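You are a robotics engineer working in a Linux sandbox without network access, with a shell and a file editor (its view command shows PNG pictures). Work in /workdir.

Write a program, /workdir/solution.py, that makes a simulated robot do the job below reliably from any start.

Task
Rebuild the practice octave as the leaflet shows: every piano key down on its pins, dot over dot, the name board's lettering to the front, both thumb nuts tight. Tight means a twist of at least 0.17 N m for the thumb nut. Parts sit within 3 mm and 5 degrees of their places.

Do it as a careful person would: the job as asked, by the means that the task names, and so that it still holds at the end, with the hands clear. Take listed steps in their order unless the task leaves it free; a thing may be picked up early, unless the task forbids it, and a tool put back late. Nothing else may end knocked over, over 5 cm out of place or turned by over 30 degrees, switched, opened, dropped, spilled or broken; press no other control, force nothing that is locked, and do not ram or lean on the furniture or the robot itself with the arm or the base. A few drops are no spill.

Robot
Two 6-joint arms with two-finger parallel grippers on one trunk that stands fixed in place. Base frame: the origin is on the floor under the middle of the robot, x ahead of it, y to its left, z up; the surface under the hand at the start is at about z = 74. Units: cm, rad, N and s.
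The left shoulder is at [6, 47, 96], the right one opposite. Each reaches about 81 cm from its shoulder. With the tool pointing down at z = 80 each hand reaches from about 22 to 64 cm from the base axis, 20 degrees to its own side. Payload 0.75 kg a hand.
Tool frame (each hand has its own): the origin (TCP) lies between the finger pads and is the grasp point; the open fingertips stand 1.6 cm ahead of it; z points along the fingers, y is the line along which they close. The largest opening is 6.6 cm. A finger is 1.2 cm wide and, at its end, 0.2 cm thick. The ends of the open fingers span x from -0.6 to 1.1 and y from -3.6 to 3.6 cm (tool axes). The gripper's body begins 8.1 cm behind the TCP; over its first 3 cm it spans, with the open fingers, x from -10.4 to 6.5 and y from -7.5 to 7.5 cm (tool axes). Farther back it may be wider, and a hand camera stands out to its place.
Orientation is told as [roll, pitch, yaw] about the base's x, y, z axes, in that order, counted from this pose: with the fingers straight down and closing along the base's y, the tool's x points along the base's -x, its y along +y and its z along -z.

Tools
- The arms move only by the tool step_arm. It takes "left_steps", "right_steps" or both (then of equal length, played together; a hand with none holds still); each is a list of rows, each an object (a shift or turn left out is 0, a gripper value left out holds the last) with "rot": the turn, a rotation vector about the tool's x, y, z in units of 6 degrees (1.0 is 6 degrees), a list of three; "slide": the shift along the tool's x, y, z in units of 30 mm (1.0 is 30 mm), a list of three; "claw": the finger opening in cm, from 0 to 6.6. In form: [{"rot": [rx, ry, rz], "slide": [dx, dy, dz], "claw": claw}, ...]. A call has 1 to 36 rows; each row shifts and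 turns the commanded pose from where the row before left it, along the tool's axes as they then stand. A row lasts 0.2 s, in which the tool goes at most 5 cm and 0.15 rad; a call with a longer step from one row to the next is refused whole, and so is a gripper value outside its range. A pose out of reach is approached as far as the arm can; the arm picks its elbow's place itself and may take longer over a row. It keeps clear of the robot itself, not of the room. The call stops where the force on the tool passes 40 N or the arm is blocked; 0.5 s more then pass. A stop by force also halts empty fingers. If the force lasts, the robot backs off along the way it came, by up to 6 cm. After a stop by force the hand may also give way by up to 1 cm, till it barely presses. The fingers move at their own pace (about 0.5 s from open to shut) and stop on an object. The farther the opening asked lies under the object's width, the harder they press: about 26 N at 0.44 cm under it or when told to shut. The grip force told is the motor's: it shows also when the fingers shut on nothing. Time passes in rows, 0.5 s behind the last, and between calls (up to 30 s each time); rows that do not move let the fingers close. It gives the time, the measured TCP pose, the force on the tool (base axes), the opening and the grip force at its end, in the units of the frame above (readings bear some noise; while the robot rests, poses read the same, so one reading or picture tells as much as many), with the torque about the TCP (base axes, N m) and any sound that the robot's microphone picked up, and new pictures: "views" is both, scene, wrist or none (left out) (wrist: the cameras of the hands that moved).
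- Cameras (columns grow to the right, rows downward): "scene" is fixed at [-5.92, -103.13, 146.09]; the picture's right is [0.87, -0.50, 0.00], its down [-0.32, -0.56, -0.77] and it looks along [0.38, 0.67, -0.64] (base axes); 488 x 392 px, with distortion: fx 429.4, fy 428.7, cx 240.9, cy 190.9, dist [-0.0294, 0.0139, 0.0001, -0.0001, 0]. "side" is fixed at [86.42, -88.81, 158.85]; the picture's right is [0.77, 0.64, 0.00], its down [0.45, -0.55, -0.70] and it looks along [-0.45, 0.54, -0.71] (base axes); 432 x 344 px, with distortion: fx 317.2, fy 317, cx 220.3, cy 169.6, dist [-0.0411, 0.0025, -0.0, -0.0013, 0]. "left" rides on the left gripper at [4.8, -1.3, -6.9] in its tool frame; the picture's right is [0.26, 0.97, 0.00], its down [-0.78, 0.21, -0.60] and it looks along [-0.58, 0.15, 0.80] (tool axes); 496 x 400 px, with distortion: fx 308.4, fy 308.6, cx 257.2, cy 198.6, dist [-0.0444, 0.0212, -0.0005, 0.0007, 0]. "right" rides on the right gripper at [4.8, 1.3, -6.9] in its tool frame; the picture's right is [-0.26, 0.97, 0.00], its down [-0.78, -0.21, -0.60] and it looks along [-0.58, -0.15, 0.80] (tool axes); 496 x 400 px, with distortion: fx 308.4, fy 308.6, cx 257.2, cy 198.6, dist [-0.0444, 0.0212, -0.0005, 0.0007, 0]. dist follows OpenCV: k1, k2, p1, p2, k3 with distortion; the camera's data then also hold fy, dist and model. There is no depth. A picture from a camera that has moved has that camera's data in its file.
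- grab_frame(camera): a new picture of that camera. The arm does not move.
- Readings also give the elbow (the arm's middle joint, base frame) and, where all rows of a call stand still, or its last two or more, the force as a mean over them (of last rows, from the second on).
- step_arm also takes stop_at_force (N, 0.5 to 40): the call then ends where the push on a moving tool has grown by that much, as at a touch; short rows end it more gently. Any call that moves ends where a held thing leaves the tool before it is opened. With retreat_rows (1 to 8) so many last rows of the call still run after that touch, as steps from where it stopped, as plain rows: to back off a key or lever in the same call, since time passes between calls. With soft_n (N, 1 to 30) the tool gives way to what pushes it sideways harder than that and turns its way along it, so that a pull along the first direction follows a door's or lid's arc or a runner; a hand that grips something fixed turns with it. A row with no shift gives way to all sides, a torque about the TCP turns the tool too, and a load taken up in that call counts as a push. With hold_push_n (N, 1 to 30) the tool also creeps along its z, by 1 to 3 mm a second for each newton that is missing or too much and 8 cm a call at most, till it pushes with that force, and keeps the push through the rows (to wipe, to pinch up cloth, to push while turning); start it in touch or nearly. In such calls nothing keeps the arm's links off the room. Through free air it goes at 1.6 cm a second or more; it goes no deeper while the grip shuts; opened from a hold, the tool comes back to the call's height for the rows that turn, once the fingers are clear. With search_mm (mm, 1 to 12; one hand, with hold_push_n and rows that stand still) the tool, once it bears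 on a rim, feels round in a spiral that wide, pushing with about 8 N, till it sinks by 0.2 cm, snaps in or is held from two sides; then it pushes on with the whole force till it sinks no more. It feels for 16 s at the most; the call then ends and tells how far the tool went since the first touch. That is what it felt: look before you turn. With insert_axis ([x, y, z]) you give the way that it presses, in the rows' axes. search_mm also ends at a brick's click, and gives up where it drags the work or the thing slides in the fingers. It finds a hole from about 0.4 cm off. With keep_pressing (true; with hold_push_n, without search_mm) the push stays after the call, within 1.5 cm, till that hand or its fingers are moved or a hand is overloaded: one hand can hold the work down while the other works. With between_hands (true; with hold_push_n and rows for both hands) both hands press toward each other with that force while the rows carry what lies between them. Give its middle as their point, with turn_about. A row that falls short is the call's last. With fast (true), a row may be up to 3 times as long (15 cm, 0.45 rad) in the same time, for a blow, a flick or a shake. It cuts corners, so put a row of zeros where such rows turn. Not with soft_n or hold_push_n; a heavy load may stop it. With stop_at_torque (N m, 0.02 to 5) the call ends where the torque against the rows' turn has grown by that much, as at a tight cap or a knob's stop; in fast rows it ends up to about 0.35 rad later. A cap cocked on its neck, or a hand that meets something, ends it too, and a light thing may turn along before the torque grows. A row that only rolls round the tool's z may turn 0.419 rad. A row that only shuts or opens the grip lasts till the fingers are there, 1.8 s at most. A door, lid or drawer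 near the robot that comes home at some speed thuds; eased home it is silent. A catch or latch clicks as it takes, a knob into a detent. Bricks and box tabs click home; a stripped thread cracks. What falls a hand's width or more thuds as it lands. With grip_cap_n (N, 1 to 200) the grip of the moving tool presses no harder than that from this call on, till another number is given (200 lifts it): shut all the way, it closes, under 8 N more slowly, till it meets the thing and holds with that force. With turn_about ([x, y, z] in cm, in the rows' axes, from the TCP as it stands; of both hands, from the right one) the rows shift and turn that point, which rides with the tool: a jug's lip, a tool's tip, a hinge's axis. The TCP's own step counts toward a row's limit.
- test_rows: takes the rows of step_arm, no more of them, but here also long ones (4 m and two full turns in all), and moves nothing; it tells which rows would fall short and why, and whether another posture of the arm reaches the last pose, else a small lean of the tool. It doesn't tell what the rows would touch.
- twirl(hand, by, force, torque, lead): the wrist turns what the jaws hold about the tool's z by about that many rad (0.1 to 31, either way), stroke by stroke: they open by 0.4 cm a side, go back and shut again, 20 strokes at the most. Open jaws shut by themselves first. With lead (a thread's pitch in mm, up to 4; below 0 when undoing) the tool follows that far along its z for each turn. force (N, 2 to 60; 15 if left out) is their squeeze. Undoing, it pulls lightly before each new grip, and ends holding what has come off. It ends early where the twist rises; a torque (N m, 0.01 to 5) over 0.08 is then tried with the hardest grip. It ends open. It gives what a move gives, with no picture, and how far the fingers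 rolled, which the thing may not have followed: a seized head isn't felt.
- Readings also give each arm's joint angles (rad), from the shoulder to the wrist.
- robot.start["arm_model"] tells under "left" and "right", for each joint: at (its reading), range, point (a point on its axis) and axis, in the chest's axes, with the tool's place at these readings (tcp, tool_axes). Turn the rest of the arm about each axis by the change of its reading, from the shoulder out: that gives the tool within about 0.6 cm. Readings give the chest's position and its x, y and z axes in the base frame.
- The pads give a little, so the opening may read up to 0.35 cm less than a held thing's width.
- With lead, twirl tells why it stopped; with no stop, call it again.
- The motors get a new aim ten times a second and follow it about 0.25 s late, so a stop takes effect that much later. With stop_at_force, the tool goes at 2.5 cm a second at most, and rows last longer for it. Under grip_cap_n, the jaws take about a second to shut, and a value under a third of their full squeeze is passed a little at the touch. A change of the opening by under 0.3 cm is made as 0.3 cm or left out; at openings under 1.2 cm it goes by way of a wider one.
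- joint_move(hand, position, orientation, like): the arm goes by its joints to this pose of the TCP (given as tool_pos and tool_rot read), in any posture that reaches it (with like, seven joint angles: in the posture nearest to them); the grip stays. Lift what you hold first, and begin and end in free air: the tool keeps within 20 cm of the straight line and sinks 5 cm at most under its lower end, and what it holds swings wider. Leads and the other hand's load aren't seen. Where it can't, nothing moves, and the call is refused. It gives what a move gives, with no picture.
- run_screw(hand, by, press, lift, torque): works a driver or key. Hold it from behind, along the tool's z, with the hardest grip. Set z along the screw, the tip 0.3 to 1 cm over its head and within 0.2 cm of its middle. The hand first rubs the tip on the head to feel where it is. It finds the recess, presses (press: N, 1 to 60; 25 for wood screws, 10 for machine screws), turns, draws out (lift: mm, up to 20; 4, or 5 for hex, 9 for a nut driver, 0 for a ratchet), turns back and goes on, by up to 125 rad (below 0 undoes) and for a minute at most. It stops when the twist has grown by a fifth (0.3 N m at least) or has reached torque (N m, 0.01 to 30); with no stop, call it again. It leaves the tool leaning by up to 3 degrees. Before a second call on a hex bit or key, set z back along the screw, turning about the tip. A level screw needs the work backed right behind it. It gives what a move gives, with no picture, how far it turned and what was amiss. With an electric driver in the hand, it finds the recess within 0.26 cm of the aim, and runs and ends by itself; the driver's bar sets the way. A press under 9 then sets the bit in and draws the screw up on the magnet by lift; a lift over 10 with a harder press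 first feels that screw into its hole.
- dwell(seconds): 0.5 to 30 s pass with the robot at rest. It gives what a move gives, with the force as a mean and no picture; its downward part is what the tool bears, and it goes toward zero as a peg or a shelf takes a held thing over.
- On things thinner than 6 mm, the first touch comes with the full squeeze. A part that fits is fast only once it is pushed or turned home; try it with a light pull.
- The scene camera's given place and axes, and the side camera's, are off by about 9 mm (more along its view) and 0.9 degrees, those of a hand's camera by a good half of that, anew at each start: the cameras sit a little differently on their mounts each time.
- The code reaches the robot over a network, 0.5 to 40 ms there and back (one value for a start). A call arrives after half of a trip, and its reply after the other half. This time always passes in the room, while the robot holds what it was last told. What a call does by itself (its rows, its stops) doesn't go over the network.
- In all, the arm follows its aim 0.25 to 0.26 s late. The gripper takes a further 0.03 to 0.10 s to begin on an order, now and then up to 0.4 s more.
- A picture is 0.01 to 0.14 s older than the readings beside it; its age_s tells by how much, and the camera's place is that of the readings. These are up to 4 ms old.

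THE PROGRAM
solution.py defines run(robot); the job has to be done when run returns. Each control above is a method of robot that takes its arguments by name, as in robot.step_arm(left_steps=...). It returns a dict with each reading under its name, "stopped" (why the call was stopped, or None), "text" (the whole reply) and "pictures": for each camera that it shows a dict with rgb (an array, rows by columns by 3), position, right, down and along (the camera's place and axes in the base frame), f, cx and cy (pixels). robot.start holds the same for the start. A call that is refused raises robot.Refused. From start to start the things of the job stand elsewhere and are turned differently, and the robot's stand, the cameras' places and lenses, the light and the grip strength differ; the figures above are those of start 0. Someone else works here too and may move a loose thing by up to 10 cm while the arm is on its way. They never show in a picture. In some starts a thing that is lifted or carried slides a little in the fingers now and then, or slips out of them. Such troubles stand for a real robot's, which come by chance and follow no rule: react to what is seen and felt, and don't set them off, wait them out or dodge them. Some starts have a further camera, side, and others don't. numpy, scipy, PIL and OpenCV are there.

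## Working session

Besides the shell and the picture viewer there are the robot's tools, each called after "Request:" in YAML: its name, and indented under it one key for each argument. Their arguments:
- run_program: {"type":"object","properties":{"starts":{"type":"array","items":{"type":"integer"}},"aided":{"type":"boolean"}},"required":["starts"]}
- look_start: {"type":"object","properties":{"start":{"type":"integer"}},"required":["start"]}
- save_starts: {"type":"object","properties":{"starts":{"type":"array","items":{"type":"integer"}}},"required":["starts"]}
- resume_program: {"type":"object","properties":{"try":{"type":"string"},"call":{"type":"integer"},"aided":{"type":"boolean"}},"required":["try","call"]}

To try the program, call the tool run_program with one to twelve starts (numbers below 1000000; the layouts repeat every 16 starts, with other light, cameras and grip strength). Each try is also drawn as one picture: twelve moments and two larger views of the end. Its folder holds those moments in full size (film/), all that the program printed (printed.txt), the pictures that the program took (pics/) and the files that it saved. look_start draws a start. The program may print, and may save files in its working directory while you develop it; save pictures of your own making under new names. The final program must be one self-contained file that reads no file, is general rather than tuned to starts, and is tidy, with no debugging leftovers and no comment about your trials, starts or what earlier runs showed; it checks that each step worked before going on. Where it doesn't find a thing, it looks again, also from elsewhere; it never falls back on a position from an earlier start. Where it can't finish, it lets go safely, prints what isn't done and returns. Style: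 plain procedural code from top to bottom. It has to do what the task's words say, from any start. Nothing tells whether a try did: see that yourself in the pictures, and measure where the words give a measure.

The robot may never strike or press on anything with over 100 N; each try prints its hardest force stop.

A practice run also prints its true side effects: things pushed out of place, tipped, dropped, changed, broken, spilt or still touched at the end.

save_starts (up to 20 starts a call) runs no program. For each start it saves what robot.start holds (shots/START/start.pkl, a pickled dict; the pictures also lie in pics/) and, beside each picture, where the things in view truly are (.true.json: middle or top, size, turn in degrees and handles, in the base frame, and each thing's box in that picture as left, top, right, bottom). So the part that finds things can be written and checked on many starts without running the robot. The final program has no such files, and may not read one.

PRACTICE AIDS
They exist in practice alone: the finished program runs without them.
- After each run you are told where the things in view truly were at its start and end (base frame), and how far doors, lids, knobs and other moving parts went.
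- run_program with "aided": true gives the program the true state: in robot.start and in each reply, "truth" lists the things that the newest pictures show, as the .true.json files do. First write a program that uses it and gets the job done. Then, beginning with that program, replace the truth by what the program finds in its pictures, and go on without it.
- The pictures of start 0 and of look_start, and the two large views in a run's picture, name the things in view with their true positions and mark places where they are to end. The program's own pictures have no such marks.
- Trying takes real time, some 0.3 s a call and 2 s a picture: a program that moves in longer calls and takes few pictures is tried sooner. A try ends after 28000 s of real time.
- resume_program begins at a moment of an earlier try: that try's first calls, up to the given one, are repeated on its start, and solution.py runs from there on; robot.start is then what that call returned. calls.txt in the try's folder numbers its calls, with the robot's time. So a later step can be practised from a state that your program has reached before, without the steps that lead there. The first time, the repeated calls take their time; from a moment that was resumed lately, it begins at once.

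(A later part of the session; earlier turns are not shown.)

```bash
cd /workdir && cat src/j_hold.py
```

```text
# ---------------------------------------------------------------- taking, carrying and setting down

TIP = 1.63  # of the fingers, ahead of the TCP
IN_HAND = np.array([0.25, 0.04, 0.15, 0.006, 0.025, 0.006])
BAR_IN_HAND = np.array([0.02, 0.04, 0.15, 0.006, 0.006, 0.006])  # the hand's camera sees neither end
IN_THE_AIR = np.array([0.4, 0.5, 0.5, 0.03, 0.02, 0.02])
NUT_IN_HAND = np.array([0.2, 0.04, 0.15, 0.003, 0.003, 0.001])


def make_hold(part, side, along, yaw, pitch, roll):
    """tool is the tool's pose in the part's frame; at yaw 0 the hand's camera is on the side of the part's front.

    The hand comes from the part's top, turned by so many quarters about its length as side tells.
    Once the part is lifted, the pads turn it square: laid is the hold after that.
    """
    centre, breadth, top = section(part, along)
    width, height = (top, breadth) if side % 2 else (breadth, top)
    lowest = 0.3 + (width / 2 + 0.45) * abs(np.sin(roll))
    level = max(height - part.depth - 1.5 * abs(roll), lowest) + 0.4 * abs(np.sin(pitch))
    middle = pose(centre, turn(X * side * np.pi / 2) @ turn(Z * yaw))
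    tool, laid = (middle @ hand_pose((0, 0, level - height / 2), 0, pitch, angle) @ pose((-0.3 * (part.kind != "nut"), 0, -TIP))
                  for angle in (roll, 0))
    suits = along in part.grips and not (side or roll or (part.kind in KEYS and yaw))
    suits = suits and abs(pitch) <= (0 if part.kind == "nut" else 0.45)
    return Record(tool=tool, side=side, middle=middle, width=width, depth=height - level, pitch=pitch, roll=roll, suits=suits,
                  laid=Record(tool=laid, width=width), cost=0.15 * abs(along - part.grips[0]) + 2 * abs(pitch) + 8 * abs(roll))


@functools.lru_cache
def holds(part, side=0):
    """The ways to hold a part, the best first; some suit its fitting too."""
    yaws = np.arange(12) * np.pi / 6 if part.kind == "nut" and not side else (0, np.pi)
    pitches = (0, -0.1, 0.15, -0.2, 0.3, -0.3, -0.45, 0.45, -0.6, -0.75, -0.9)
    rolls = (0,) if part.kind == "nut" else (0, 0.15, -0.15, 0.3, -0.3, 0.45, -0.45, 0.6, -0.6, 0.7, -0.7)
    found = (make_hold(part, side, *way) for way in itertools.product(part.grips + part.spare_grips, yaws, pitches, rolls))
    return sorted((hold for hold in found if hold.depth > 0.35 + hold.width / 2 * abs(np.sin(hold.roll))), key=lambda hold: hold.cost)


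def has_room(bench, arm, part, a, hold, play_room, rise, spare=0.15):
    """Whether the hand can come down on the part in the pose a and go up again; fitted keys give way to a finger."""
    tool = a @ hold.tool
    if spare_reach(arm, [tool, shifted(tool, Z * rise)]).min() < spare:
        return False
    points = apply(tool, hand_points(hold.width + play_room))
    body = points[-len(BODY_POINTS):]
    if body[:, 2].min() < TABLE + 1.2 or points[:, 2].min() < TABLE + 0.1:
        return False
    soft = [key for key in bench.parts if key.kind in KEYS and key.base and part.kind == "strip"]
    return (clearance(bench, points, [part, *soft]) > 0.1 and clearance(bench, body, [part]) > 0.9
            and clearance(bench, points - tool[:3, 2] * 2.5, [part]) > 0.1)


def strain(arm, tool):
    """The cost of a pose for which the arm is nearly stretched out, since it is unsteady there."""
    return 0.6 * max(1.5 - spare_reach(arm, tool)[0], 0)


def fitting_ways(bench, part, spare=0.15):
    """The arms and holds with which the part can be put in its place; place is on the frame."""
    places = [part.place @ flat_pose(0, 0, 0, yaw) for yaw in (0, np.pi)[:1 + (part.kind in ("strip", "rail"))]]
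    lowest = Z * (part.drop + 0.35 * (part.kind == "strip"))
    for hold, arm, place in itertools.product([hold for hold in holds(part) if hold.suits], bench.arms, places):
        a = shifted(bench.frame.pose @ place, lowest)
        if has_room(bench, arm, part, a, hold, 0.4, part.entry, spare):
            cost = hold.cost + abs(hold.pitch) + 2 * strain(arm, a @ hold.tool)
            yield Record(arm=arm, hold=hold, cost=cost, place=place, relay=None)


def free_spots(bench, part, passing, breadth):
    """Poses where the part could be set down, and what each costs: on the table or, in passing, on the shelf."""
    free_cells = bench.worktop.copy()
    for thing in bench.things:
        a = thing.last_seen if thing.pose is None else thing.pose
        if a is not None and thing is not part:
            cells = (footprint(thing.form, a, 4.0 * (thing.pose is None))[:, 0] - (MAP_XS[0], MAP_YS[0])) / CELL
            cv2.fillConvexPoly(free_cells, cells[:, ::-1].astype(np.int32), 0)
    room = cv2.distanceTransform(free_cells, cv2.DIST_L2, 5) * CELL
    yaws = np.arange(12) * np.pi / 6
    spots = np.array([flat_pose(x, y, TABLE, yaw) for x in range(24, 57, 3) for y in range(-75, 58, 3) for yaw in yaws])
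    spine = spots[:, None, :2, 3] + spots[:, None, :2, 0] * np.linspace(part.form.low[0], part.form.high[0], 11)[:, None]
    cells = ((spine - (MAP_XS[0], MAP_YS[0])) / CELL).astype(int)
    free = room[cells[..., 0], cells[..., 1]].min(1).clip(0, 8) - breadth / 2
    shelf = [flat_pose(SHELF_EDGE - 5 - abs(np.cos(yaw)) * part.form.high[0], 0, SHELF, yaw) for yaw in yaws[[2, 3, 4, 8, 9, 10]]]
    shelf = [a for a in shelf if clearance(bench, apply(a, part_points(part)), [part, bench.platform]) > 2 and passing]
    shelf_cost = 0.3 if part.kind in KEYS else 4.0
    return np.reshape([*spots[free > 1.3], *shelf], (-1, 4, 4)), np.r_[0.1 + 1.8 / free[free > 1.3] ** 2, [shelf_cost] * len(shelf)]


def relay_plan(bench, part, picks, passing):
    """The cheapest way to set the part down so that it can be taken anew for its fitting."""
    fits = sorted(fitting_ways(bench, part), key=lambda way: way.cost)[:10]
    spots, costs = free_spots(bench, part, passing, part.width)
    if not len(spots):
        return None
    distances = [np.linalg.norm(spots[:, :2, 3] - a[:2, 3], axis=1) for a in (part.pose, bench.frame.pose @ part.place)]
    costs = costs + 0.005 * sum(distances) + 0.05 * (1 - spots[:, :2, 0] @ part.pose[:2, 0])
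    reached = {way: spare_reach(way.arm, shifted(spots @ way.hold.laid.tool, Z * 3)) > 1.5 for way in picks + fits}
    options = [(pick.cost + fit.cost + costs[n], n, pick, fit) for pick in picks for fit in fits
               for n in np.flatnonzero(reached[pick] & reached[fit])]
    tested = {}
    for cost, n, pick, fit in sorted(options, key=lambda option: option[0]):
        for way in (pick, fit):
            if (way, n) not in tested:
                tested[way, n] = has_room(bench, way.arm, part, spots[n], way.hold.laid, 1.2, 3)
        if tested[pick, n] and tested[fit, n]:
            return Record(arm=pick.arm, hold=pick.hold, cost=cost + 1.0, place=None, relay=spots[n])
    return None


def picking_ways(bench, part, side, play_room):
    """Some arms and holds with which the part can be taken by that side."""
    picks = []
    for arm, hold in itertools.product(bench.arms, holds(part, side)):
        if (sum(pick.arm is arm and pick.hold.pitch == hold.pitch for pick in picks) < 2
                and has_room(bench, arm, part, part.pose, hold, play_room, 1)):
            picks.append(Record(arm=arm, hold=hold, cost=hold.cost + strain(arm, part.pose @ hold.tool), relay=None))
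    return picks


def make_plan(bench, part, relay_only=False):
    """The cheapest arm and hold to take the part with, and where to bring it: to its place or first to a relay."""
    fits = sorted(fitting_ways(bench, part), key=lambda way: way.cost)
    if not fits:
        raise Setback(f"the hands cannot get at the place of the {part.name}")
    for side, play_room in itertools.product(sides_up(part), (0.9, 0.45)):
        plans = [Record(**{**vars(fit), "cost": fit.cost + strain(fit.arm, part.pose @ fit.hold.tool)}) for fit in fits[:40]
                 if not (side or relay_only) and has_room(bench, fit.arm, part, part.pose, fit.hold, play_room, 1)]
        if not any(plan.cost < 1.3 for plan in plans):
            picks = picking_ways(bench, part, side, play_room)
            plans += picks if side else filter(None, [relay_plan(bench, part, picks, not relay_only)])
        if plans:
            return min(plans, key=lambda plan: plan.cost)
    return None


def sight(bench, arm, part):
    """Makes sure that a loose part lies where it is thought to."""
    before = part.pose
    spreads = {thing: freedom(thing, 0.15, 0.01) for thing in near(bench, part, 12) if thing in loose_parts(bench)}
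    match = look(bench, arm, {**spreads, part: freedom(part, 0.4, 0.03)})[part]
    note("sight", part.name, arm.side, match.overall, match.share, match.count, gap(before, part.pose), bench.shot.slack)
    if not match.good:
        part.pose = before
        lose(part)
        raise Setback(f"the {part.name} is not where it was")


def sight_offered(bench, arm, part, shots):
    """Measures where the other hand truly holds the part out, from a new shot and the earlier ones."""
    giver, probe = part.holder, Record(**{**vars(part), "holder": None})
    others = [thing for thing in bench.things if thing is not part]
    shots.append(snap(bench, arm))
    match = refine(shots, [probe, *others], {probe: IN_THE_AIR}, WIDE[1:], slack=None)[probe]
    note("offered", match.overall, match.share, match.count, gap(part.pose, probe.pose))
    if match.overall < 0.18:
        raise Setback(f"the {part.name} is not where the other hand should hold it")
    giver.trim = probe.pose @ inverse(part.pose) @ giver.trim
    read_arms(bench, bench.reply)


def close_on(bench, arm, part, hold, opening):
    """Goes down on the part from just above it and shuts the fingers."""
    tool = part.pose @ hold.tool
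    arrive(bench, arm, tool, 0.16, pace=0.3)
    set_fingers(bench, arm, 0)
    note("gripped", arm.opening, gap(tool, arm.pose))
    if not hold.width - 0.45 < arm.opening < hold.width + 0.3 + abs(hold.roll):
        set_fingers(bench, arm, opening)
        if not part.holder:
            lose(part)
        raise Setback(f"the grip missed the {part.name}")


def grasp(bench, arm, part, hold, opening):
    """Goes down on the part from just above it and takes it into the hand."""
    close_on(bench, arm, part, hold, opening)
    grip = inverse(arm.pose) @ part.pose
    arm.held, arm.hold, part.holder, part.grip = part, hold, arm, squared(grip, hold)
    part.base, part.done, part.askew, part.match = None, False, False, 0.0
    return grip


def take(bench, arm, part, hold):
    """Looks at the part from close by, grips it and lifts it a little."""
    make_way(bench, arm)
    travel(bench, arm, drawn_in(arm, part.pose @ hold.tool @ pose(-Z * 7)), claw=6.6)
    sight(bench, arm, part)
    extras = [extra for extra in (2.4 * bool(hold.roll), 1.6, 1.2) if has_room(bench, arm, part, part.pose, hold, extra + 0.4, 0)]
    opening = hold.width + max([0.8, *extras])
    arrive(bench, arm, drawn_in(arm, part.pose @ hold.tool @ pose(-Z * (hold.depth + 0.9 + 2 * abs(hold.roll))), 0.1), 0.2, claw=opening)
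    sight(bench, arm, part)
    grip = grasp(bench, arm, part, hold, opening)
    lift(bench, arm)
    guesses = [squared(grip, hold, share) for share in (0.5, 0.0) if not flat_in_hand(arm)]
    inspect(bench, arm, guesses + [slid(part.grip, 0, pitch) for pitch in (0.13, -0.13, 0.26, -0.26)])


def take_over(bench, arm, part, hold):
    """Takes the part that the other hand holds out, after looking at it from aside and from close by."""
    giver, shots = part.holder, []
    aside = 4 * np.sign(giver.pose[:3, 2] @ (part.pose @ hold.tool)[:3, 1])
    travel(bench, arm, part.pose @ hold.tool @ pose((0, aside, -7)), claw=6.6)
    sight_offered(bench, arm, part, shots)
    for back, opening in ((6, 6.6), (hold.depth + 1.2, hold.width + 2)):
        arrive(bench, arm, part.pose @ hold.tool @ pose(-Z * back), 0.2, claw=opening)
        sight_offered(bench, arm, part, shots)
    grasp(bench, arm, part, hold, opening)
    giver.held = None
    set_fingers(bench, giver, giver.opening + 1.6)
    back_off(bench, giver)
    inspect(bench, arm)


def back_off(bench, arm):
    move(bench, arm, drawn_in(arm, arm.pose @ pose(-Z * 5)), pace=0.6)


def flat_in_hand(arm):
    """Whether the opening tells that the pads lie flat on the part."""
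    return arm.opening < arm.hold.width + 0.05


def lift(bench, arm):
    """Raises what the hand has gripped; what lies under the shelf's edge is first drawn out along its length."""
    part, steps = arm.held, [Z * 1.5, Z * 5]
    under = SHELF_EDGE + 1.2 - footprint(part.form, part.pose)[:, 0, 0].min()
    if under > 0 and part.pose[2, 3] < SHELF - 1:
        along = part.pose[:3, 0] * [1, 1, 0]
        out = under * (along / along[0] if abs(along[0]) > 0.6 else X)
        rise = Z * np.clip(SHELF_UNDERSIDE - 0.8 - top_of(part), 0.1, 0.7)
        steps = [rise, rise + out, Z * 5 + out]
    move(bench, arm, *(drawn_in(arm, shifted(arm.pose, step), 0.1 + step[2] / 16) for step in steps), pace=0.5)


def slid(grip, along, pitch):
    """The pose of a part in the hand after it has slid and turned between the pads."""
    return pose((along, 0, 1), turn(Y * pitch)) @ pose(-Z) @ grip


def squared(grip, hold, share=1.0):
    """The pose of a part in the hand once the pads have turned its sides flat against them, or by a share of that."""
    across = (grip @ hold.middle)[:3, 1]
    axis = np.cross(across, Y * np.sign(across[1]))
    grip = pose(Z * TIP, turn(share * axis * np.arcsin(norm(axis)) / max(norm(axis), 1e-9))) @ pose(-Z * TIP) @ grip
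    return shifted(grip, -Y * share * (grip @ hold.middle)[1, 3])


def best_grip(bench, shot, part, spread, groups, enough):
    """Fits a held part to a shot from one grip after another, group by group, till it matches well enough."""
    tried = []
    for group in groups:
        for part.grip in group:
            part.pose = part.holder.pose @ part.grip
            matches = refine([shot], bench.things, {part: spread}, MEDIUM)
            match = matches[part]
            score = match.overall * (1 if match.good else 0.6) if shot.arm is part.holder else (match.overall + match.share) / 2
            tried.append((score * (0.8 if tried else 1), part.grip, shot.slack, matches))
        if max(item[0] for item in tried) > enough:
            break
    score, part.grip, shot.slack, matches = max(tried, key=lambda item: item[0])
    trim_by(bench, shot)
    if part.grip is not tried[0][1] or len(tried) > 9: note("GUESSES", len(tried), tried[0][0], score)
    note("inspect" if shot.arm is part.holder else "helper", matches[part].overall, matches[part].share, matches[part].count, matches[bench.frame].overall, matches[bench.frame].count, untwist(inverse(groups[0][0]) @ part.grip), bench.shot.slack)
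    return score, matches


def inspect(bench, arm, guesses=()):
    """Measures how the part lies in the hand, starting from how it lay, from these guesses and, if need be, from others."""
    part, shot = arm.held, snap(bench, arm)
    before = squared(part.grip, arm.hold, 0.5 * flat_in_hand(arm))
    spread = NUT_IN_HAND if part.kind == "nut" else BAR_IN_HAND if part.kind in BARS else IN_HAND
    slides = (0,) if part.kind in BARS else (0, 0.8, -0.8, 1.6, -1.6)
    others = [slid(before, along, pitch) for along in slides for pitch in (0, 0.15, -0.15, 0.3, -0.3)][1:]
    part.match, matches = best_grip(bench, shot, part, spread, ([before, *guesses], others), max(0.22, 0.68 * part.match))
    return matches


def let_go(bench, arm, extra):
    part = arm.held
    arm.held = part.holder = None
    set_fingers(bench, arm, arm.opening + extra)


def set_down(bench, arm, plan=None):
    """Sets what the hand holds down where it can be taken well, or else on the nearest spot that is free.

    A nut that stood on its rim is let go tilted, so that it falls flat.
    """
    part = arm.held
    side = np.sin(arm.hold.side * np.pi / 2) / 2 if part.kind == "nut" else arm.hold.side
    rest = resting(part, side)
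    lowest = apply(rest @ inverse(part.grip), hand_points(arm.opening + 1.2))[:, 2].min()
    hold = Record(tool=inverse(rest) @ shifted(rest @ inverse(part.grip), Z * np.clip(0.15 - lowest, 0, 1)), width=arm.opening)
    if not (plan or side):
        plan = relay_plan(bench, part, [Record(arm=arm, hold=Record(laid=hold), cost=0)], True)
    spots, costs = free_spots(bench, part, not side, arm.opening)
    costs += 0.01 * np.linalg.norm(spots[:, :2, 3] - part.pose[:2, 3], axis=1) + 0.1 * (1 - spots[:, :2, 0] @ part.pose[:2, 0])
    spots = [*([plan.relay] if plan else []), *spots[np.argsort(costs)] @ rest]
    spot = next((spot for spot in spots if has_room(bench, arm, part, spot, hold, 1.2, 3, 1.0)), None)
    if spot is None:
        raise Setback(f"there is no room for the {part.name}")
    make_way(bench, arm)
    travel(bench, arm, shifted(spot, Z * 3) @ inverse(part.grip))
    inspect(bench, arm)
    for height in (1.5, 0.7, 0.0):
        if bearing(bench, arm) < TOUCH:
            move(bench, arm, shifted(spot, Z * height) @ inverse(part.grip), pace=0.2, free=height > 0)
    note("set down", gap(spot, part.pose), bearing(bench, arm))
    let_go(bench, arm, 1.2)
    if side:
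        lose(part)
    else:
        part.pose = flat_pose(*part.pose[:2, 3], spot[2, 3], yaw_of(part.pose))
    back_off(bench, arm)


def meeting(giver, taker):
    """A pose in mid-air for the part that one hand holds, and a hold in which the other can take it by the next side."""
    own, options = inverse(giver.held.grip), []
    for side in (1, 3) if giver.hold.side == 2 else (0,):
        for hold in holds(giver.held, side):
            tips, bodies = (apply(hold.tool, point)[0] - apply(own, point)[0] for point in (Z * TIP, -Z * 9.5))
            if hold.roll or abs(hold.pitch) > 0.35 or abs(tips) < 3.5 or bodies * np.sign(tips) < 6.4:
                continue
            up = -own[:3, 2] - hold.tool[:3, 2]
            level = pose(matrix=turn(X * np.arctan2(up[1], up[2]))) @ pose(-(own[:3, 3] + hold.tool[:3, 3]) / 2)
            poses = np.array([flat_pose(40, 0, 95, yaw) @ level for yaw in np.arange(24) * np.pi / 12])
            tools = ((giver, poses @ own), (taker, poses @ hold.tool), (taker, poses @ hold.tool @ pose(-Z * 7)))
            ease = np.min([np.minimum(spare_reach(arm, a), -20 * arm.sign * a[:, 1, 2]) for arm, a in tools], axis=0)
            options += [(hold.cost - 0.1 * ease[n], poses[n], hold) for n in np.flatnonzero(ease > 4)]
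    if not options:
        raise Setback(f"the hands cannot turn the {giver.held.name} over")
    return min(options, key=lambda option: option[0])[1:]


def set_upright(bench, part):
    """Passes a part that lay on its side or its back from hand to hand till it is upright, and sets it down."""
    while part.holder.hold.side and part.kind != "nut":
        giver, taker = part.holder, other_arm(bench, part.holder)
        a, hold = meeting(giver, taker)
        note("meeting", giver.side, yaw_of(a), hold.side, hold.tool[0, 3], hold.pitch)
        make_way(bench, giver)
        travel(bench, giver, a @ inverse(part.grip))
        inspect(bench, giver)
        take_over(bench, taker, part, hold)
    set_down(bench, part.holder)
    if part.kind in BARS:
        lose(part)


def hook_pose(arm, behind, away):
    """The tool's pose with the fingertips behind a flat part's far face, leaning no more than the reach requires."""
    for lean in np.arange(0.1, 0.9, 0.1):
        tips = np.r_[behind[:2], TABLE + 0.6] + away * (1.0 + 1.8 * lean)
        hook = hand_pose(tips, np.arctan2(away[1], away[0]), -lean) @ pose((-0.3, 0, -TIP))
        if spare_reach(arm, [hook, shifted(hook, Z * 2.5)]).min() > 0.3:
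            break
    return hook


def draw_near(bench, part):
    """Hooks the open fingers behind a flat part that lies too far off, and draws it toward the robot."""
    arm, middle = nearest_arm(bench, part.pose[:3, 3]), apply(part.pose, (part.form.low + part.form.high) / 2)
    away = turn(Z * yaw_of(part.pose)) @ Y
    away *= np.sign(away @ (middle - arm.shoulder))
    behind = middle + away * part.width / 2
    hook = hook_pose(arm, behind, away)
    hand = apply(hook, hand_points(6.6))
    moving = np.vstack([apply(part.pose, part_points(part)), hand])
    pull = next((pull for pull in range(1, 13) if clearance(bench, moving - away * (pull + 1.8), [part]) < 0.6), 13)
    note("draw near", part.name, arm.side, pull, spare_reach(arm, hook), clearance(bench, hand))
    if top_of(part) > TABLE + 1.6 or pull < 2 or spare_reach(arm, hook)[0] < 0 or clearance(bench, hand, [part]) < 0.2:
        raise Setback(f"the hands cannot get at the {part.name}")
    make_way(bench, arm)
    travel(bench, arm, drawn_in(arm, shifted(hook, Z * 5 - away * 3)), claw=6.6)
    sight(bench, arm, part)
    arrive(bench, arm, shifted(hook, Z * 2.5), 0.3)
    arrive(bench, arm, hook, 0.2, pace=0.3)
    end = hook_pose(arm, behind - away * (pull + 0.8), away)
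    move(bench, arm, end, pace=0.2, free=False)
    move(bench, arm, drawn_in(arm, shifted(end, away * 0.7), 0.1), drawn_in(arm, shifted(end, Z * 4 + away * 0.7)), pace=0.4)
    part.pose = shifted(part.pose, -away * pull)
    lose(part)


def in_the_way(bench, shift):
    """The loose parts that the frame would come too near if it were shifted."""
    outline = footprint(bench.frame.form, shifted(bench.frame.pose, shift), 1.2)
    return [part for part in loose_parts(bench) if cv2.intersectConvexConvex(outline, footprint(part.form, part.pose))[0] > 0]


def within_reach(bench, shift, spare):
    """Whether the hands could get at all open places, with so much reach to spare, if the frame were shifted about so."""
    before = bench.frame.pose
    for error in (-0.4, 0.4) if shift.any() else (0,):
        place_frame(bench, shifted(before, shift + X * error))
        reached = all(next(fitting_ways(bench, part, spare), None) for part in reversed(bench.parts) if not part.base)
        place_frame(bench, before)
        if not reached:
            return False
    return True


def frame_shift(bench):
    """The least shift of the frame with which the hands can get at its places well; it stays near where it stood."""
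    back = (bench.home - bench.frame.pose)[:3, 3] * [1, 1, 0]
    shifts = [back + (x, y, 0) for x in np.arange(-3.5, 3.6, 0.5) for y in np.arange(-3, 3.1) if np.hypot(x, y) < 3.7]
    shifts = sorted((shift for shift in shifts if norm(shift) > 0.8), key=lambda shift: norm(shift) + len(in_the_way(bench, shift)))
    for spare in (2.2, 1.5, 0.9, 0.5):
        if within_reach(bench, np.zeros(3), max(spare - 0.8, 0.3)):
            break
        for shift in shifts:
            if within_reach(bench, shift, spare):
                return shift
    return np.zeros(3)


def clear_way(bench, shift):
    """Lays the parts elsewhere that the frame would run into."""
    before = bench.frame.pose
    for part in in_the_way(bench, shift):
        place_frame(bench, shifted(before, shift))
        plan = make_plan(bench, part, True)
        place_frame(bench, before)
        if plan:
            take(bench, plan.arm, part, plan.hold)
            set_down(bench, plan.arm, plan)


def shift_frame(bench, shift):
    """Takes the frame by the rail in its middle and draws it along the table."""
    handle = make_part("frame", "handle", bar_solids(18.6, 0.9, KEY_BED - BOARD, "board"))
    handle.pose = bench.frame.pose @ flat_pose(BALANCE_X, 0, BOARD, np.pi / 2)
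    ways = ((arm, hold) for hold in holds(handle) for arm in bench.arms if not hold.roll
            and has_room(bench, arm, handle, handle.pose, hold, 1.5, 3, 1.5)
            and spare_reach(arm, shifted(handle.pose, shift) @ hold.tool)[0] > 1.5)
    arm, hold = next(ways, (None, None))
    note("frame shift", shift, arm and arm.side, arm and hold.pitch)
    if arm is None:
        raise Setback("the hands cannot get at the frame")
    make_way(bench, arm)
    travel(bench, arm, drawn_in(arm, handle.pose @ hold.tool @ pose(-Z * 4)), claw=2.4)
    check_frame(bench, look(bench, arm, {})[bench.frame])
    arrive(bench, arm, handle.pose @ hold.tool @ pose(-Z * 1.5), 0.2)
    close_on(bench, arm, handle, hold, 2.4)
    gripped = arm.pose
    move(bench, arm, shifted(gripped, shift), pace=0.1, free=False)
    short = (shift - (arm.pose - gripped)[:3, 3]) * [1, 1, 0]
    if 0.2 < norm(short) < 1.5:
        move(bench, arm, shifted(gripped, shift + short), pace=0.1, free=False)
    note("dragged", short, gap(gripped, arm.pose), bench.reply[arm.side + "_contact_force"])
    place_frame(bench, shifted(bench.frame.pose, (arm.pose - gripped)[:3, 3] * [1, 1, 0]))
    move(bench, arm, arm.pose, free=False)
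    set_fingers(bench, arm, 2.4)
    back_off(bench, arm)
    seek_frame(bench)
```

```bash
cd /workdir && cat src/k_fit.py main.py shim.py
```

```text
# ---------------------------------------------------------------- fitting the parts

LENGTHWISE = np.array([0.5, 0.03, 0.1, 0.004, 0.02, 0.006])
ON_PINS = np.array([0.1, 0.1, 0.5, 0.02, 0.04, 0.01])
ON_STUD = np.array([0.03, 0.03, 0.4, 0.01, 0.01, 1e-3])
PROBES = ((0, 0), (0, 0), (0.1, 0), (-0.1, 0), (0, 0.12), (0, -0.12), (0.2, 0), (-0.2, 0))
THREAD_PITCH, THREAD_START = 0.1, 0.63
STROKE, TIGHT = 2.3, 0.32  # rad each way; N m as read, the wrist's friction included


def sidestep(bench, part):
    """A shift that keeps the part off its neighbours till it is down by its pins."""
    y = part.place[1, 3]
    shifts = {"cheek": (-0.8, 0.05 * y, 0), "strip": (-0.8, 0, 0), "white": (0, -0.04 * y, 0), "wide": (0, -0.04 * y, 0)}
    return bench.frame.pose[:3, :3] @ shifts.get(part.kind, (0, 0, 0))


def call_helper(bench, arm, part):
    """Brings the free hand's camera to where it sees an end of the long part that the arm holds over its place."""
    helper = other_arm(bench, arm)
    point = apply(bench.frame.pose, part.place[:3, 3] + (0, helper.sign * 8, part.entry))
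    a = viewpoint(bench, helper, point, -helper.sign * 0.5, distance=20, slant=0.7)
    if a is None:
        return None
    travel(bench, helper, a, claw=6.6)
    return helper


def measure(bench, arm, helper=None):
    """Measures the held part against the frame, and makes sure that neither has shifted much."""
    part, hold = arm.held, arm.hold
    check_frame(bench, inspect(bench, arm)[bench.frame])
    if helper:
        others = [part.grip @ pose(X * along) for along in (1, -1, 2, -2) if gap(bench.frame.pose @ part.place, part.pose)[2] > part.entry - 0.5]
        best_grip(bench, snap(bench, helper), part, LENGTHWISE, ([part.grip], others), 0.25)
    slip = untwist(part.grip @ hold.tool)
    if norm(slip[3:]) > 0.2 or norm(slip[:3]) > 2 or (hold.tool[2, 3] - inverse(part.grip)[2, 3]) < 0.3 - hold.depth:
        note("slip", slip)
        raise Setback(f"the {part.name} has slid in the hand")


def lower(bench, arm, seat):
    """Lowers the held part toward the pose seat while it bears on nothing; a key's head swings clear of its neighbour's."""
    part = arm.held
    pin = pose(apply(seat, (BALANCE_X - part.place[0, 3], part.tail, 0)))
    swung = pin @ flat_pose(0, 0, 0, part.swing) @ inverse(pin) @ seat
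    for height in (*[part.entry - 1] * (part.entry - 1 > part.drop), part.drop, part.drop - 0.2):
        if bearing(bench, arm) < TOUCH and gap(seat, part.pose)[2] > part.drop + part.leeway / 2:
            move(bench, arm, shifted(swung, Z * height) @ inverse(part.grip), pace=0.12, free=False)
            note("down", gap(seat, part.pose), bench.reply[arm.side + "_contact_force"])
    if part.swing:
        move(bench, arm, shifted(seat, Z * gap(seat, part.pose)[2]) @ inverse(part.grip), free=False)
        note("swung", gap(seat, part.pose), bench.reply[arm.side + "_contact_force"])


def work_in(bench, arm, seat):
    """Lowers the name board on a zigzag: one end finds its slot while the other rests on its post, and then that one."""
    part = arm.held
    for top, bottom, along in ((part.entry, 2.1, -0.4), (2.1, 0.9, 0.3), (0.9, 0.5, 0.3), (0.9, 0.5, -0.3)):
        if gap(seat, part.pose)[2] > 1.0:
            zigzag = [seat @ pose((along, 0.3 * (-1) ** n, height)) for n, height in enumerate(np.arange(top, bottom, -0.12))]
            stations = [a @ inverse(part.grip) for a in (*zigzag, seat @ pose((along / 2, 0, bottom)))]
            move(bench, arm, *stations, pace=0.05, free=False)
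            note("zigzag", gap(seat, part.pose), bench.reply[arm.side + "_contact_force"])
    if gap(seat, part.pose)[2] < 1.1:
        move(bench, arm, seat @ inverse(part.grip), pace=0.1, free=False)


def fit(bench, arm, place):
    """Threads the part that the arm holds onto its pins or into its slots."""
    def over(height, aside=0):
        return shifted(bench.frame.pose @ place, Z * height + aside) @ inverse(part.grip)

    part = arm.held
    aside = sidestep(bench, part)
    travel(bench, arm, drawn_in(arm, over(part.clear + 0.4, aside)))
    helper = call_helper(bench, arm, part) if part.kind in BARS else None
    measure(bench, arm, helper)
    if part.clear > part.entry + 1:
        arrive(bench, arm, drawn_in(arm, over(part.clear, aside)), 0.25)
        arrive(bench, arm, drawn_in(arm, over(part.entry + 0.1, aside), 0.1), 0.25, pace=0.5)
        measure(bench, arm)
    for probe in PROBES:
        aside = np.r_[probe, 0]
        arrive(bench, arm, over(part.entry, aside), 0.12, pace=0.5)
        measure(bench, arm, helper)
        if max(np.abs(gap(over(part.entry, aside) @ part.grip, part.pose)) * [1, 1, 0.4, 12, 12, 12]) > 0.1:
            arrive(bench, arm, over(part.entry, aside), 0.1)
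        note("hover", gap(bench.frame.pose @ place, part.pose), bearing(bench, arm))
        (work_in if part.kind == "name" else lower)(bench, arm, over(0, aside) @ part.grip)
        measure(bench, arm, helper)
        error = gap(bench.frame.pose @ place, part.pose)
        note("threaded", error, bench.reply[arm.side + "_contact_force"])
        if error[2] < part.drop + part.leeway and norm(error[:2]) < 0.4 and norm(error[3:5]) < 0.04:
            return
        move(bench, arm, shifted(arm.pose, Z * (part.entry - error[2] + part.form.high[0] * norm(error[3:5]))), pace=0.3)
        measure(bench, arm, helper)
    raise Setback(f"the {part.name} does not go in")


def withdraw(bench, arm):
    move(bench, arm, drawn_in(arm, shifted(arm.pose, Z * 6)), pace=0.5)


def nut_grip(bench, arm, nut, height, angle):
    """The tool's pose on a nut that stands so far above its seat, with the wrist's last joint at this angle."""
    a = shifted(bench.frame.pose @ nut.place, Z * height) @ holds(nut)[0].tool
    return a @ twist(np.r_[0, 0, 0, Z * (angle - joints_for(arm, a)[0, 5])])


def stroke(bench, arm, nut, height):
    """Turns the nut in the hand as far as the wrist goes and lets it go; tells whether it came tight."""
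    lead = THREAD_PITCH * STROKE / np.pi
    ended = move(bench, arm, nut_grip(bench, arm, nut, height - lead, STROKE), pace=1.25, free=False, stop_at_torque=0.12)
    note("turned", arm.joints[5], bench.reply[arm.side + "_contact_force"], bench.reply[arm.side + "_moment"])
    twists = []
    while not ended and height < 0.22 and len(twists) < 14 and arm.joints[5] < 2.85 and sum(np.array(twists) >= TIGHT) < 2:
        play(bench, arm, rows_to(arm, [arm.aim @ twist(np.r_[0, 0, 0, Z * 0.04])]) + [{}])
        twists.append(bench.reply[arm.side + "_moment"][2])
    if twists: note("tight", twists, arm.opening)
    let_go(bench, arm, 1.4)
    return sum(value > TIGHT - 0.04 for value in twists) > 1


def nut_height(bench, arm, nut, height):
    """With the open fingers round the nut, looks how far it stands above its seat."""
    for angle in (-STROKE, 0, STROKE):
        arrive(bench, arm, nut_grip(bench, arm, nut, height, angle), 0.4, pace=1.25)
        nut.pose = shifted(bench.frame.pose @ nut.place, Z * height)
        matches = look(bench, arm, {nut: ON_STUD})
        error = gap(bench.frame.pose @ nut.place, nut.pose)
        note("nut", error, matches[nut].overall, matches[nut].share, matches[nut].count, matches[bench.frame].overall, bench.shot.slack)
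        check_frame(bench, matches[bench.frame])
        if matches[nut].overall > 0.24 and norm(error[:2]) < 0.25:
            return error[2]
    lose(nut)
    raise Setback("the thumb nut is not on its stud")


def tighten(bench, nut):
    """Runs a nut that is on its stud down stroke by stroke, and turns it tight."""
    arm, height = max(bench.arms, key=lambda arm: spare_reach(arm, nut_grip(bench, arm, nut, 0, 0))[0]), 0.5
    if norm(arm.pose[:3, 3] - nut.pose[:3, 3]) > 3:
        make_way(bench, arm)
        travel(bench, arm, drawn_in(arm, nut_grip(bench, arm, nut, 4, -STROKE)), claw=nut.width + 1.4)
        check_frame(bench, look(bench, arm, {})[bench.frame])
    for number in range(18):
        height = nut_height(bench, arm, nut, height)
        arrive(bench, arm, nut_grip(bench, arm, nut, height, -STROKE), 0.1, pace=1.25)
        set_fingers(bench, arm, 0)
        arm.held, arm.hold, nut.holder, nut.grip = nut, holds(nut)[0], arm, inverse(arm.pose) @ nut.pose
        if number > 3 and height > THREAD_START + 0.1:
            nut.base = None
            raise Setback("the thumb nut does not take its thread")
        if stroke(bench, arm, nut, height - 0.1 * (height > THREAD_START - 0.05)):
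            return withdraw(bench, arm)
    raise Setback("the thumb nut does not get tight")


def standing(bench, part):
    """Looks at a part's place from aslant; gives how far the part's two ends stand above it, or None where it is not there."""
    frame = bench.frame
    point = apply(frame.pose, part.place[:3, 3] + Z * 1.5 - X * 7 * (part.kind in KEYS))
    arm = min(bench.arms, key=lambda arm: norm(point - arm.shoulder) + 0.4 * norm(point - arm.pose[:3, 3]))
    for yaw, slant in ((0.0, 0.7), (-0.5, 0.5), (0.5, 0.3)):
        part.pose, part.base = frame.pose @ part.place, frame
        shots = view(bench, arm, point, yaw, distance=19, slant=slant)
        if not shots:
            continue
        check_frame(bench, refine(shots, bench.things, {frame: lying(frame.pose, 0.3, 0.02)}, MEDIUM)[frame])
        match = refine(shots, bench.things, {part: ON_PINS}, MEDIUM)[part]
        ends = apply(inverse(frame.pose @ part.place) @ part.pose, [X * part.form.low[0], X * part.form.high[0]])
        note("checked", match.overall, match.share, match.count, gap(frame.pose @ part.place, part.pose), ends[:, 2], untwist(frame.pose), shots[0].slack)
        if match.overall > 0.24 and np.abs(ends[:, 1]).max() < 0.4:
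            if part.kind == "name" and lettered_side(shots, bench.things, part) == -1:
                part.pose, part.base = part.pose @ flat_pose(0, 0, 0, np.pi), None
                raise Setback("the name board's lettering faces the back")
            return ends[:, 2]
    return None


def secure(bench, part):
    """Makes sure that a part that was put on the frame is all the way down, and a nut tight."""
    if part.kind == "nut":
        tighten(bench, part)
    ends = standing(bench, part)
    if ends is None:
        lose(part)
        raise Setback(f"the {part.name} is not in its place")
    if ends.max() > 0.28:
        part.base, part.askew = part.base if part.kind == "nut" else None, True
        raise Setback(f"the {part.name} is not all the way down")
    part.pose, part.done = bench.frame.pose @ part.place, True


def bring(bench, part):
    """Takes a loose part one stage on: within reach, to a relay or into its place."""
    plan = make_plan(bench, part)
    if plan is None:
        return draw_near(bench, part)
    note("==", part.name, plan.arm.side, plan.cost, plan.hold.pitch, plan.hold.roll, plan.relay is not None)
    take(bench, plan.arm, part, plan.hold)
    if plan.hold.side:
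        return set_upright(bench, part)
    if plan.relay is not None:
        return set_down(bench, plan.arm, plan)
    fit(bench, plan.arm, plan.place)
    part.base = bench.frame
    if part.kind == "nut":
        stroke(bench, plan.arm, part, part.drop - 0.1)
    else:
        let_go(bench, plan.arm, 0.4)
        withdraw(bench, plan.arm)


# ---------------------------------------------------------------- the job

def advance(bench, part):
    """Does what is next to be done with a part; tells whether it is finished."""
    part.sought = False
    seek_all(bench)
    if part.pose is None:
        raise Setback(f"the {part.name} is not in sight")
    if part.base is None:
        bring(bench, part)
    if part.base:
        secure(bench, part)
    return part.done


def bring_frame_near(bench):
    """Shifts the frame a little if some of its places lie badly for the hands; tells whether it stands well."""
    shift = frame_shift(bench)
    if shift.any():
        clear_way(bench, shift)
        shift_frame(bench, shift)
    return not shift.any()


def free_hands(bench):
    """Lifts the hands off the work, finds the frame again if it is in doubt and lays down what is held."""
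    for arm in bench.arms:
        if arm.held and arm.held.base:
            let_go(bench, arm, 1.4)
        if arm.pose[2, 3] < 88:
            withdraw(bench, arm)
    if bench.doubt is not None:
        seek_frame(bench)
    for arm in bench.arms:
        if arm.held:
            set_down(bench, arm)
    bench.upset = False


def persist(bench, tries, step, *arguments):
    """Repeats a step till it tells that it is finished, and frees the hands after each setback."""
    for _ in range(tries):
        checkpoint(bench)
        try:
            if bench.upset:
                free_hands(bench)
            if step(bench, *arguments):
                return True
        except Setback as setback:
            note("SETBACK", setback)
            print(f"Setback: {setback}.")
            bench.upset = True
    return False


def run(robot):
    bench = set_up(robot)
    if not RESUME:
        if not persist(bench, 3, survey): return
        persist(bench, 2, complete_survey)
    note([a.offsets for a in bench.arms], bench.frame.pose[:2, 3])
    if not any(part.base for part in bench.parts):
        persist(bench, 3, bring_frame_near)
    for part in bench.parts:
        if not part.done and not persist(bench, 7, advance, part):
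            break
    try:
        free_hands(bench)
        for a in bench.arms: make_way(bench, a)
    except Setback as setback:
        print(setback)
    print(sum(p.done for p in bench.parts))


import pickle as _pickle, traceback as _tb, time as _time, os as _os, sys as _sys
_sys.path.insert(0, '/workdir')
from rec import Record
np.set_printoptions(precision=3, suppress=True, linewidth=200)
_notes = open('notes.txt', 'w'); _L = None
def note(*a):
    print(f'[{_L.n} t={_L.t:.0f}]', *[round(float(x), 2) if isinstance(x, (float, np.floating)) else x for x in a], file=_notes, flush=True)
class _Log:
    def __init__(s, robot):
        s.r = robot; s.start = robot.start; s.Refused = robot.Refused; s.log = []; s.tag = ''; s.bench = None; s.n = 0; s.t = 0; s.looks = []; s.out = open('log.pk', 'wb')
        _pickle.dump(robot.start, s.out)
    def __getattr__(s, name):
        f = getattr(s.r, name)
        def g(**k):
            t = _time.time(); r = f(**k); s.t = r.get('time_s', s.t); s.n += 1
            _pickle.dump(dict(n=s.n, name=name, args=k, r={**r, 'pictures': {}}, tag=s.tag, real=(t, _time.time())), s.out); s.out.flush()
            extra = [l for l in r['text'].split('\n') if not l.startswith(('left_', 'right_', 'chest', 'time_s', 'left joints', 'right joints', 'truth', 'stops so far'))]
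            if extra: note('   !', *extra)
            return r
        return g
def _thing(t): return dict(pose=t.pose, grip=getattr(t, 'grip', None), held=t.holder.side if t.holder else None, fitted=t.base is not None, place=t.place)
def _keep(bench, shot, before, spreads):
    d = dict(vars(shot)); d['arm'] = {k: v for k, v in vars(shot.arm).items() if k != 'held'}; d.pop('fingers')
    p = dict(d['picture']); p['rgb'] = cv2.imencode('.jpg', p['rgb'], [cv2.IMWRITE_JPEG_QUALITY, 97, cv2.IMWRITE_JPEG_SAMPLING_FACTOR, cv2.IMWRITE_JPEG_SAMPLING_FACTOR_444])[1]; d['picture'] = p
    with open('looks.pk', 'ab') as f:
        _pickle.dump(dict(n=shot.n, shot=d, before=before, spreads={bench.things.index(t): v for t, v in spreads.items() if t in bench.things},
                          things=[_thing(t) for t in bench.things], truth=bench.reply.get('truth')), f)
_refine, _snap, _pending = refine, snap, []
def _flush(bench):
    for shot, before in _pending: _keep(bench, shot, before, {})
    _pending.clear()
def snap(bench, arm):
    shot = _snap(bench, arm); shot.n = _L.n
    _pending.append((shot, [(t.pose, getattr(t, 'grip', None)) for t in bench.things]))
    return shot
_play = play
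def play(bench, *a, **k):
    _flush(bench); _L.bench = bench
    return _play(bench, *a, **k)
def checkpoint(bench):
    state = dict(n=_L.n, things=[dict(fitted=t.base is not None, **{k: v for k, v in vars(t).items() if k not in ('form', 'holder', 'base', 'holds', 'solids') and k not in KINDS['nut']}) for t in bench.things],
                 arms=[{k: v for k, v in vars(a).items() if k not in ('held',)} for a in bench.arms], held=[bench.things.index(a.held) if a.held else None for a in bench.arms],
                 backdrop=bench.backdrop.astype(np.float16), worktop=getattr(bench, 'worktop', None), home=getattr(bench, 'home', None), upset=bench.upset)
    _pickle.dump(state, open(f'state_{_L.n}.pkl', 'wb')); note('checkpoint')
if RESUME:
    def set_up(robot):
        state = _pickle.load(open(RESUME, 'rb')); _L.n = state['n']
        bench = Record(robot=robot, arms=[Record(**a, held=None) for a in state['arms']], parts=make_parts(), frame=make_part("frame", "fixed", frame_solids()),
                       platform=make_platform(), backdrop=state['backdrop'].astype(float), worktop=state.get('worktop', np.ones(state['backdrop'].shape, np.uint8)), doubt=None, least_match=0.15, upset=state.get('upset', False))
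        bench.things = [bench.frame, bench.platform, *bench.parts]
        for t, d in zip(bench.things, state['things']):
            d.pop('place'); t.base = bench.frame if d.pop('fitted') else None
            vars(t).update(d); t.done = d.get('done', t.base is not None)
        bench.home = state.get('home', bench.frame.pose)
        for a, n in zip(bench.arms, state['held']):
            if n is not None: a.held = bench.things[n]; a.held.holder = a
        read_arms(bench, robot.start)
        return bench
_run = run
def run(robot):
    global _L
    _L = _Log(robot)
    try: _run(_L)
    except Exception: _tb.print_exc(); note(_tb.format_exc())
    if _pending: _flush(_L.bench)
    note('cpu', _time.process_time())
```

```bash
cd /workdir && cat st.py && cat tmp/t4.py && cat ed.py && cat nt.sh && cat mk.sh && ls runs && cat main_drop.py
```

```text
# bench from a checkpoint: load_state(run,start,n)
from dev import *
import dev, lg
def load_state(run,start,n):
    state=pickle.load(open(f'{lg.rundir(run,start)}/state_{n}.pkl','rb')); s,L=lg.calls(run,start)
    bench=Record(robot=None,arms=[Record(**a,held=None) for a in state['arms']],parts=make_parts(),frame=make_part("frame","fixed",frame_solids()),platform=make_platform(),backdrop=state['backdrop'].astype(float),worktop=state.get('worktop',np.ones(state['backdrop'].shape,np.uint8)),doubt=None,least_match=.15,upset=False,home=state['home'])
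    bench.things=[bench.frame,bench.platform,*bench.parts]
    for t,d in zip(bench.things,state['things']):
        d.pop('place'); t.base=bench.frame if d.pop('fitted') else None; vars(t).update(d)
    for a,k in zip(bench.arms,state['held']):
        if k is not None: a.held=bench.things[k]; a.held.holder=a
    read_arms(bench,[e for e in L if e['n']==n][0]['r']); return bench
def load_shots(bench,run,start,lo,hi):
    out=[]
    for k in lg.looks(run,start):
        if lo<=k['n']<=hi:
            s=Record(**k['shot']); s.arm=[a for a in bench.arms if a.side==k['shot']['arm']['side']][0]; s.fingers=finger_mask(s.opening); s.slack=np.zeros(6); out.append(s)
    return out
def show_shots(bench,shots,scale=.9,cols=4,extra=()):
    ims=[]
    for s in shots:
        im=shot_overlay(s,bench.things+list(extra),2); cv2.putText(im,str(getattr(s,'n','')),(5,35),0,1.2,(0,255,255),2); ims.append(im)
    mont(ims,'/workdir/tmp/a.png',scale/2,cols)
from st import *
import dev
b=load_state(21,56,51); S=load_shots(b,21,56,52,61); take_stock(b,S); p=b.parts[16]
area=[(v-18,v+18) for v in p.last_seen[:2,3]]
pats=[stencil(p.form, shifted(tilted(p,side,0),Z*TABLE)) for side in (0,1)]
for r in search(S,pats,area,ALL_YAWS,3,b.things):
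    for sc,a in r:
        out=[judge(b,S,p,v,WIDE[2:5]) for v in variants(p,a)]
        print(round(sc,2),a[:3,3].round(1),round(yaw_of(a),2),[(round(s,2),x[:3,3].round(1)) for s,x in out])
a=flat_pose(36,43,TABLE,0)@resting(p,1)
for dy in (-1.5,0,1.5):
  s,x=judge(b,S,p,shifted(a,Y*dy),WIDE[1:]); pr=Record(**{**vars(p),'pose':x}); m=refine(S,[pr],{pr:ANY_WAY},FINE,slack=None)[pr]
  print(s,x[:3,3],m.overall,m.share,colour_gain(S,pr,[]))
  for sh in S:
    pl=apply(inverse(camera_pose(sh))@x,[(k,0,0.8) for k in (-9,-5,0,5,9)]); fl=pl[:,:2]/pl[:,2:]
    if dy==0: print(cv2.remap(tints(sh),*to_pixels(sh.picture,fl[None]),cv2.INTER_LINEAR)[0].round(2).tolist())
print(TINT_AXES@LOG_PAINTS[PAINT['black']],TINT_AXES@LOG_PAINTS[PAINT['table']],TINT_AXES@LOG_PAINTS[PAINT['shelf']])
def sub(path, old, new, count=1):
    s=open(path).read(); assert old in s, (path, old); open(path,'w').write(s.replace(old,new,count))
def between(path, a, b, new):
    s=open(path).read(); i=s.index(a); j=s.index(b,i) if b else len(s); open(path,'w').write(s[:i]+new+s[j:])
# nt.sh RUN START from to [grep pattern]
awk -v a=$3 -v b=$4 '{n=substr($1,2)+0; if (n>=a && n<=b) print}' runs/$(printf %03d $1)_start$2/notes.txt | grep -v "! stops so far[^(]*$" | grep -E "${5:-.}" | sed 's/array(//g; s/  */ /g; s/\[ /[/g; s/ \]/]/g; s/ t=[0-9]*//' | cut -c1-${W:-170}
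# mk.sh "LAYOUT SEED events" ... : mock runs, two at a time
cd /workdir; for j in "$@"; do echo "$j"; done | xargs -P2 -I{} -d'\n' bash -c 'read l s e <<< "{}"; OMP_NUM_THREADS=1 timeout 1500 python mock.py $l $s "${e:-dict()}" $FILE > tmp/m$s.txt 2>&1'
for j in "$@"; do read l s e <<< "$j"; echo "== $l $s: $(grep -v '^[0-9]*$' tmp/m$s.txt | uniq | tail -n ${N:-8} | cut -c1-${W:-130})"; done
002_start0
003_start0
004_start0
005_start0
006_start0
007_start0
007_start1
007_start2
007_start3
007_start4
007_start5
007_start6
007_start7
008_start10
008_start11
008_start12
008_start13
008_start14
008_start15
008_start8
008_start9
009_start3
011_start3
012_start11
012_start9
013_start11
013_start7
014_start11
015_start11
016_start11
017_start16
017_start17
017_start20
017_start21
017_start28
017_start29
017_start30
017_start31
018_start32
018_start33
018_start34
018_start35
018_start36
018_start37
018_start38
018_start39
019_start32
019_start33
019_start34
019_start35
019_start36
019_start37
019_start38
019_start39
020_start40
020_start41
020_start42
020_start44
020_start45
020_start46
021_start50
021_start53
021_start56
021_start59
900_start1
900_start101
900_start102
900_start2
900_start3
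900_start4
900_start5
900_start6


def pick_any(bench, part, pitch=None):
    picks = [p for p in picking_ways(bench, part, 0, 0.9) if pitch is None or p.hold.pitch == pitch]
    if not picks: return None
    pick = min(picks, key=lambda p: p.cost)
    take(bench, pick.arm, part, pick.hold)
    return pick.arm


def topple(bench, part, roll):
    arm = pick_any(bench, part, -0.6 if part.kind == "nut" else None)
    if not arm: return True
    hold = Record(tool=inverse(part.grip), width=arm.opening)
    lean = tilted(part, roll, 0) if part.kind != "nut" else shifted(pose(matrix=turn(hold.tool[:3, 1] * 1.2)), Z * 0.9)
    spots, costs = free_spots(bench, part, False, 5)
    costs += 0.003 * np.linalg.norm(spots[:, :2, 3] - part.pose[:2, 3], axis=1)
    up = 0.2 if part.kind == "nut" else 2.0
    spot = next((s for s in spots[np.argsort(costs)] @ shifted(lean, Z * up) if has_room(bench, arm, part, s, hold, 3, 3, 1.0)), None)
    if spot is None:
        set_down(bench, arm); return True
    travel(bench, arm, shifted(spot, Z * 3) @ hold.tool)
    arrive(bench, arm, spot @ hold.tool, 0.3)
    note("DROP", part.name, spot[:3, 3])
    let_go(bench, arm, 2.5); lose(part); back_off(bench, arm)
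    return True


def flip(bench, part):
    arm = pick_any(bench, part)
    if not arm: return True
    note("FLIP", part.name)
    part.grip = part.grip @ turned_over(part, X * np.pi)
    arm.hold = min(holds(part, 2), key=lambda h: norm(untwist(part.grip @ h.tool) * [1, 1, 1, 5, 5, 5]))
    set_upright(bench, part)
    return True


def right_up(bench, part):
    part.sought = False
    seek_all(bench)
    if part.pose is None: raise Setback("not in sight")
    if 0 in sides_up(part): return True
    bring(bench, part)


def run(robot):
    bench = set_up(robot)
    if not RESUME:
        if not persist(bench, 3, survey): return
        persist(bench, 2, complete_survey)
    P = bench.parts; sign = 1 if int(bench.frame.pose[0, 3] * 100) % 2 else -1
    for k, roll in ((16, 0.5), (15, -0.5), (18, 0), (13, 0.5), (8, -0.5), (3, 0.6)):
        if P[k].pose is None: continue
        persist(bench, 2, topple, P[k], roll * sign)
        print(P[k].name, persist(bench, 4, right_up, P[k]))
    for k in (17, 15, 16):
        if P[k].pose is None: continue
        persist(bench, 1, flip, P[k])
        print(P[k].name, persist(bench, 4, right_up, P[k]))
    free_hands(bench)
    for a in bench.arms: make_way(bench, a)
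```

```bash
cd /workdir && W=220 ./nt.sh 21 53 140 160
```

```text
[140] checkpoint
[150] sought thumb nut True 0.48 [54.36 -72.396 74.165 0.004 -0.014 -3.042]
[150] checkpoint
[152] sight cheek block right 0.63 0.42 125.0 [-0.051 -0.065 -0. 0. 0. -0.002] [-0.083 -0.045 -0.111 0.003 -0.002 -0.]
[154] sight cheek block right 0.6 0.54 147.0 [0.11 -0.041 -0. -0. 0. -0.] [-0.062 -0.049 -0.078 0.002 -0. 0.002]
[156] gripped 2.3 [0.426 0.225 1.083 0.009 -0.018 -0.]
[157] ! stopped in row 6 (right hand): the held thing left the tool; the commanded pose is now the measured one
[157] SETBACK the cheek block slipped out of the hand
[157] checkpoint
[158] Traceback (most recent call last):
[158] cpu 51.19
```

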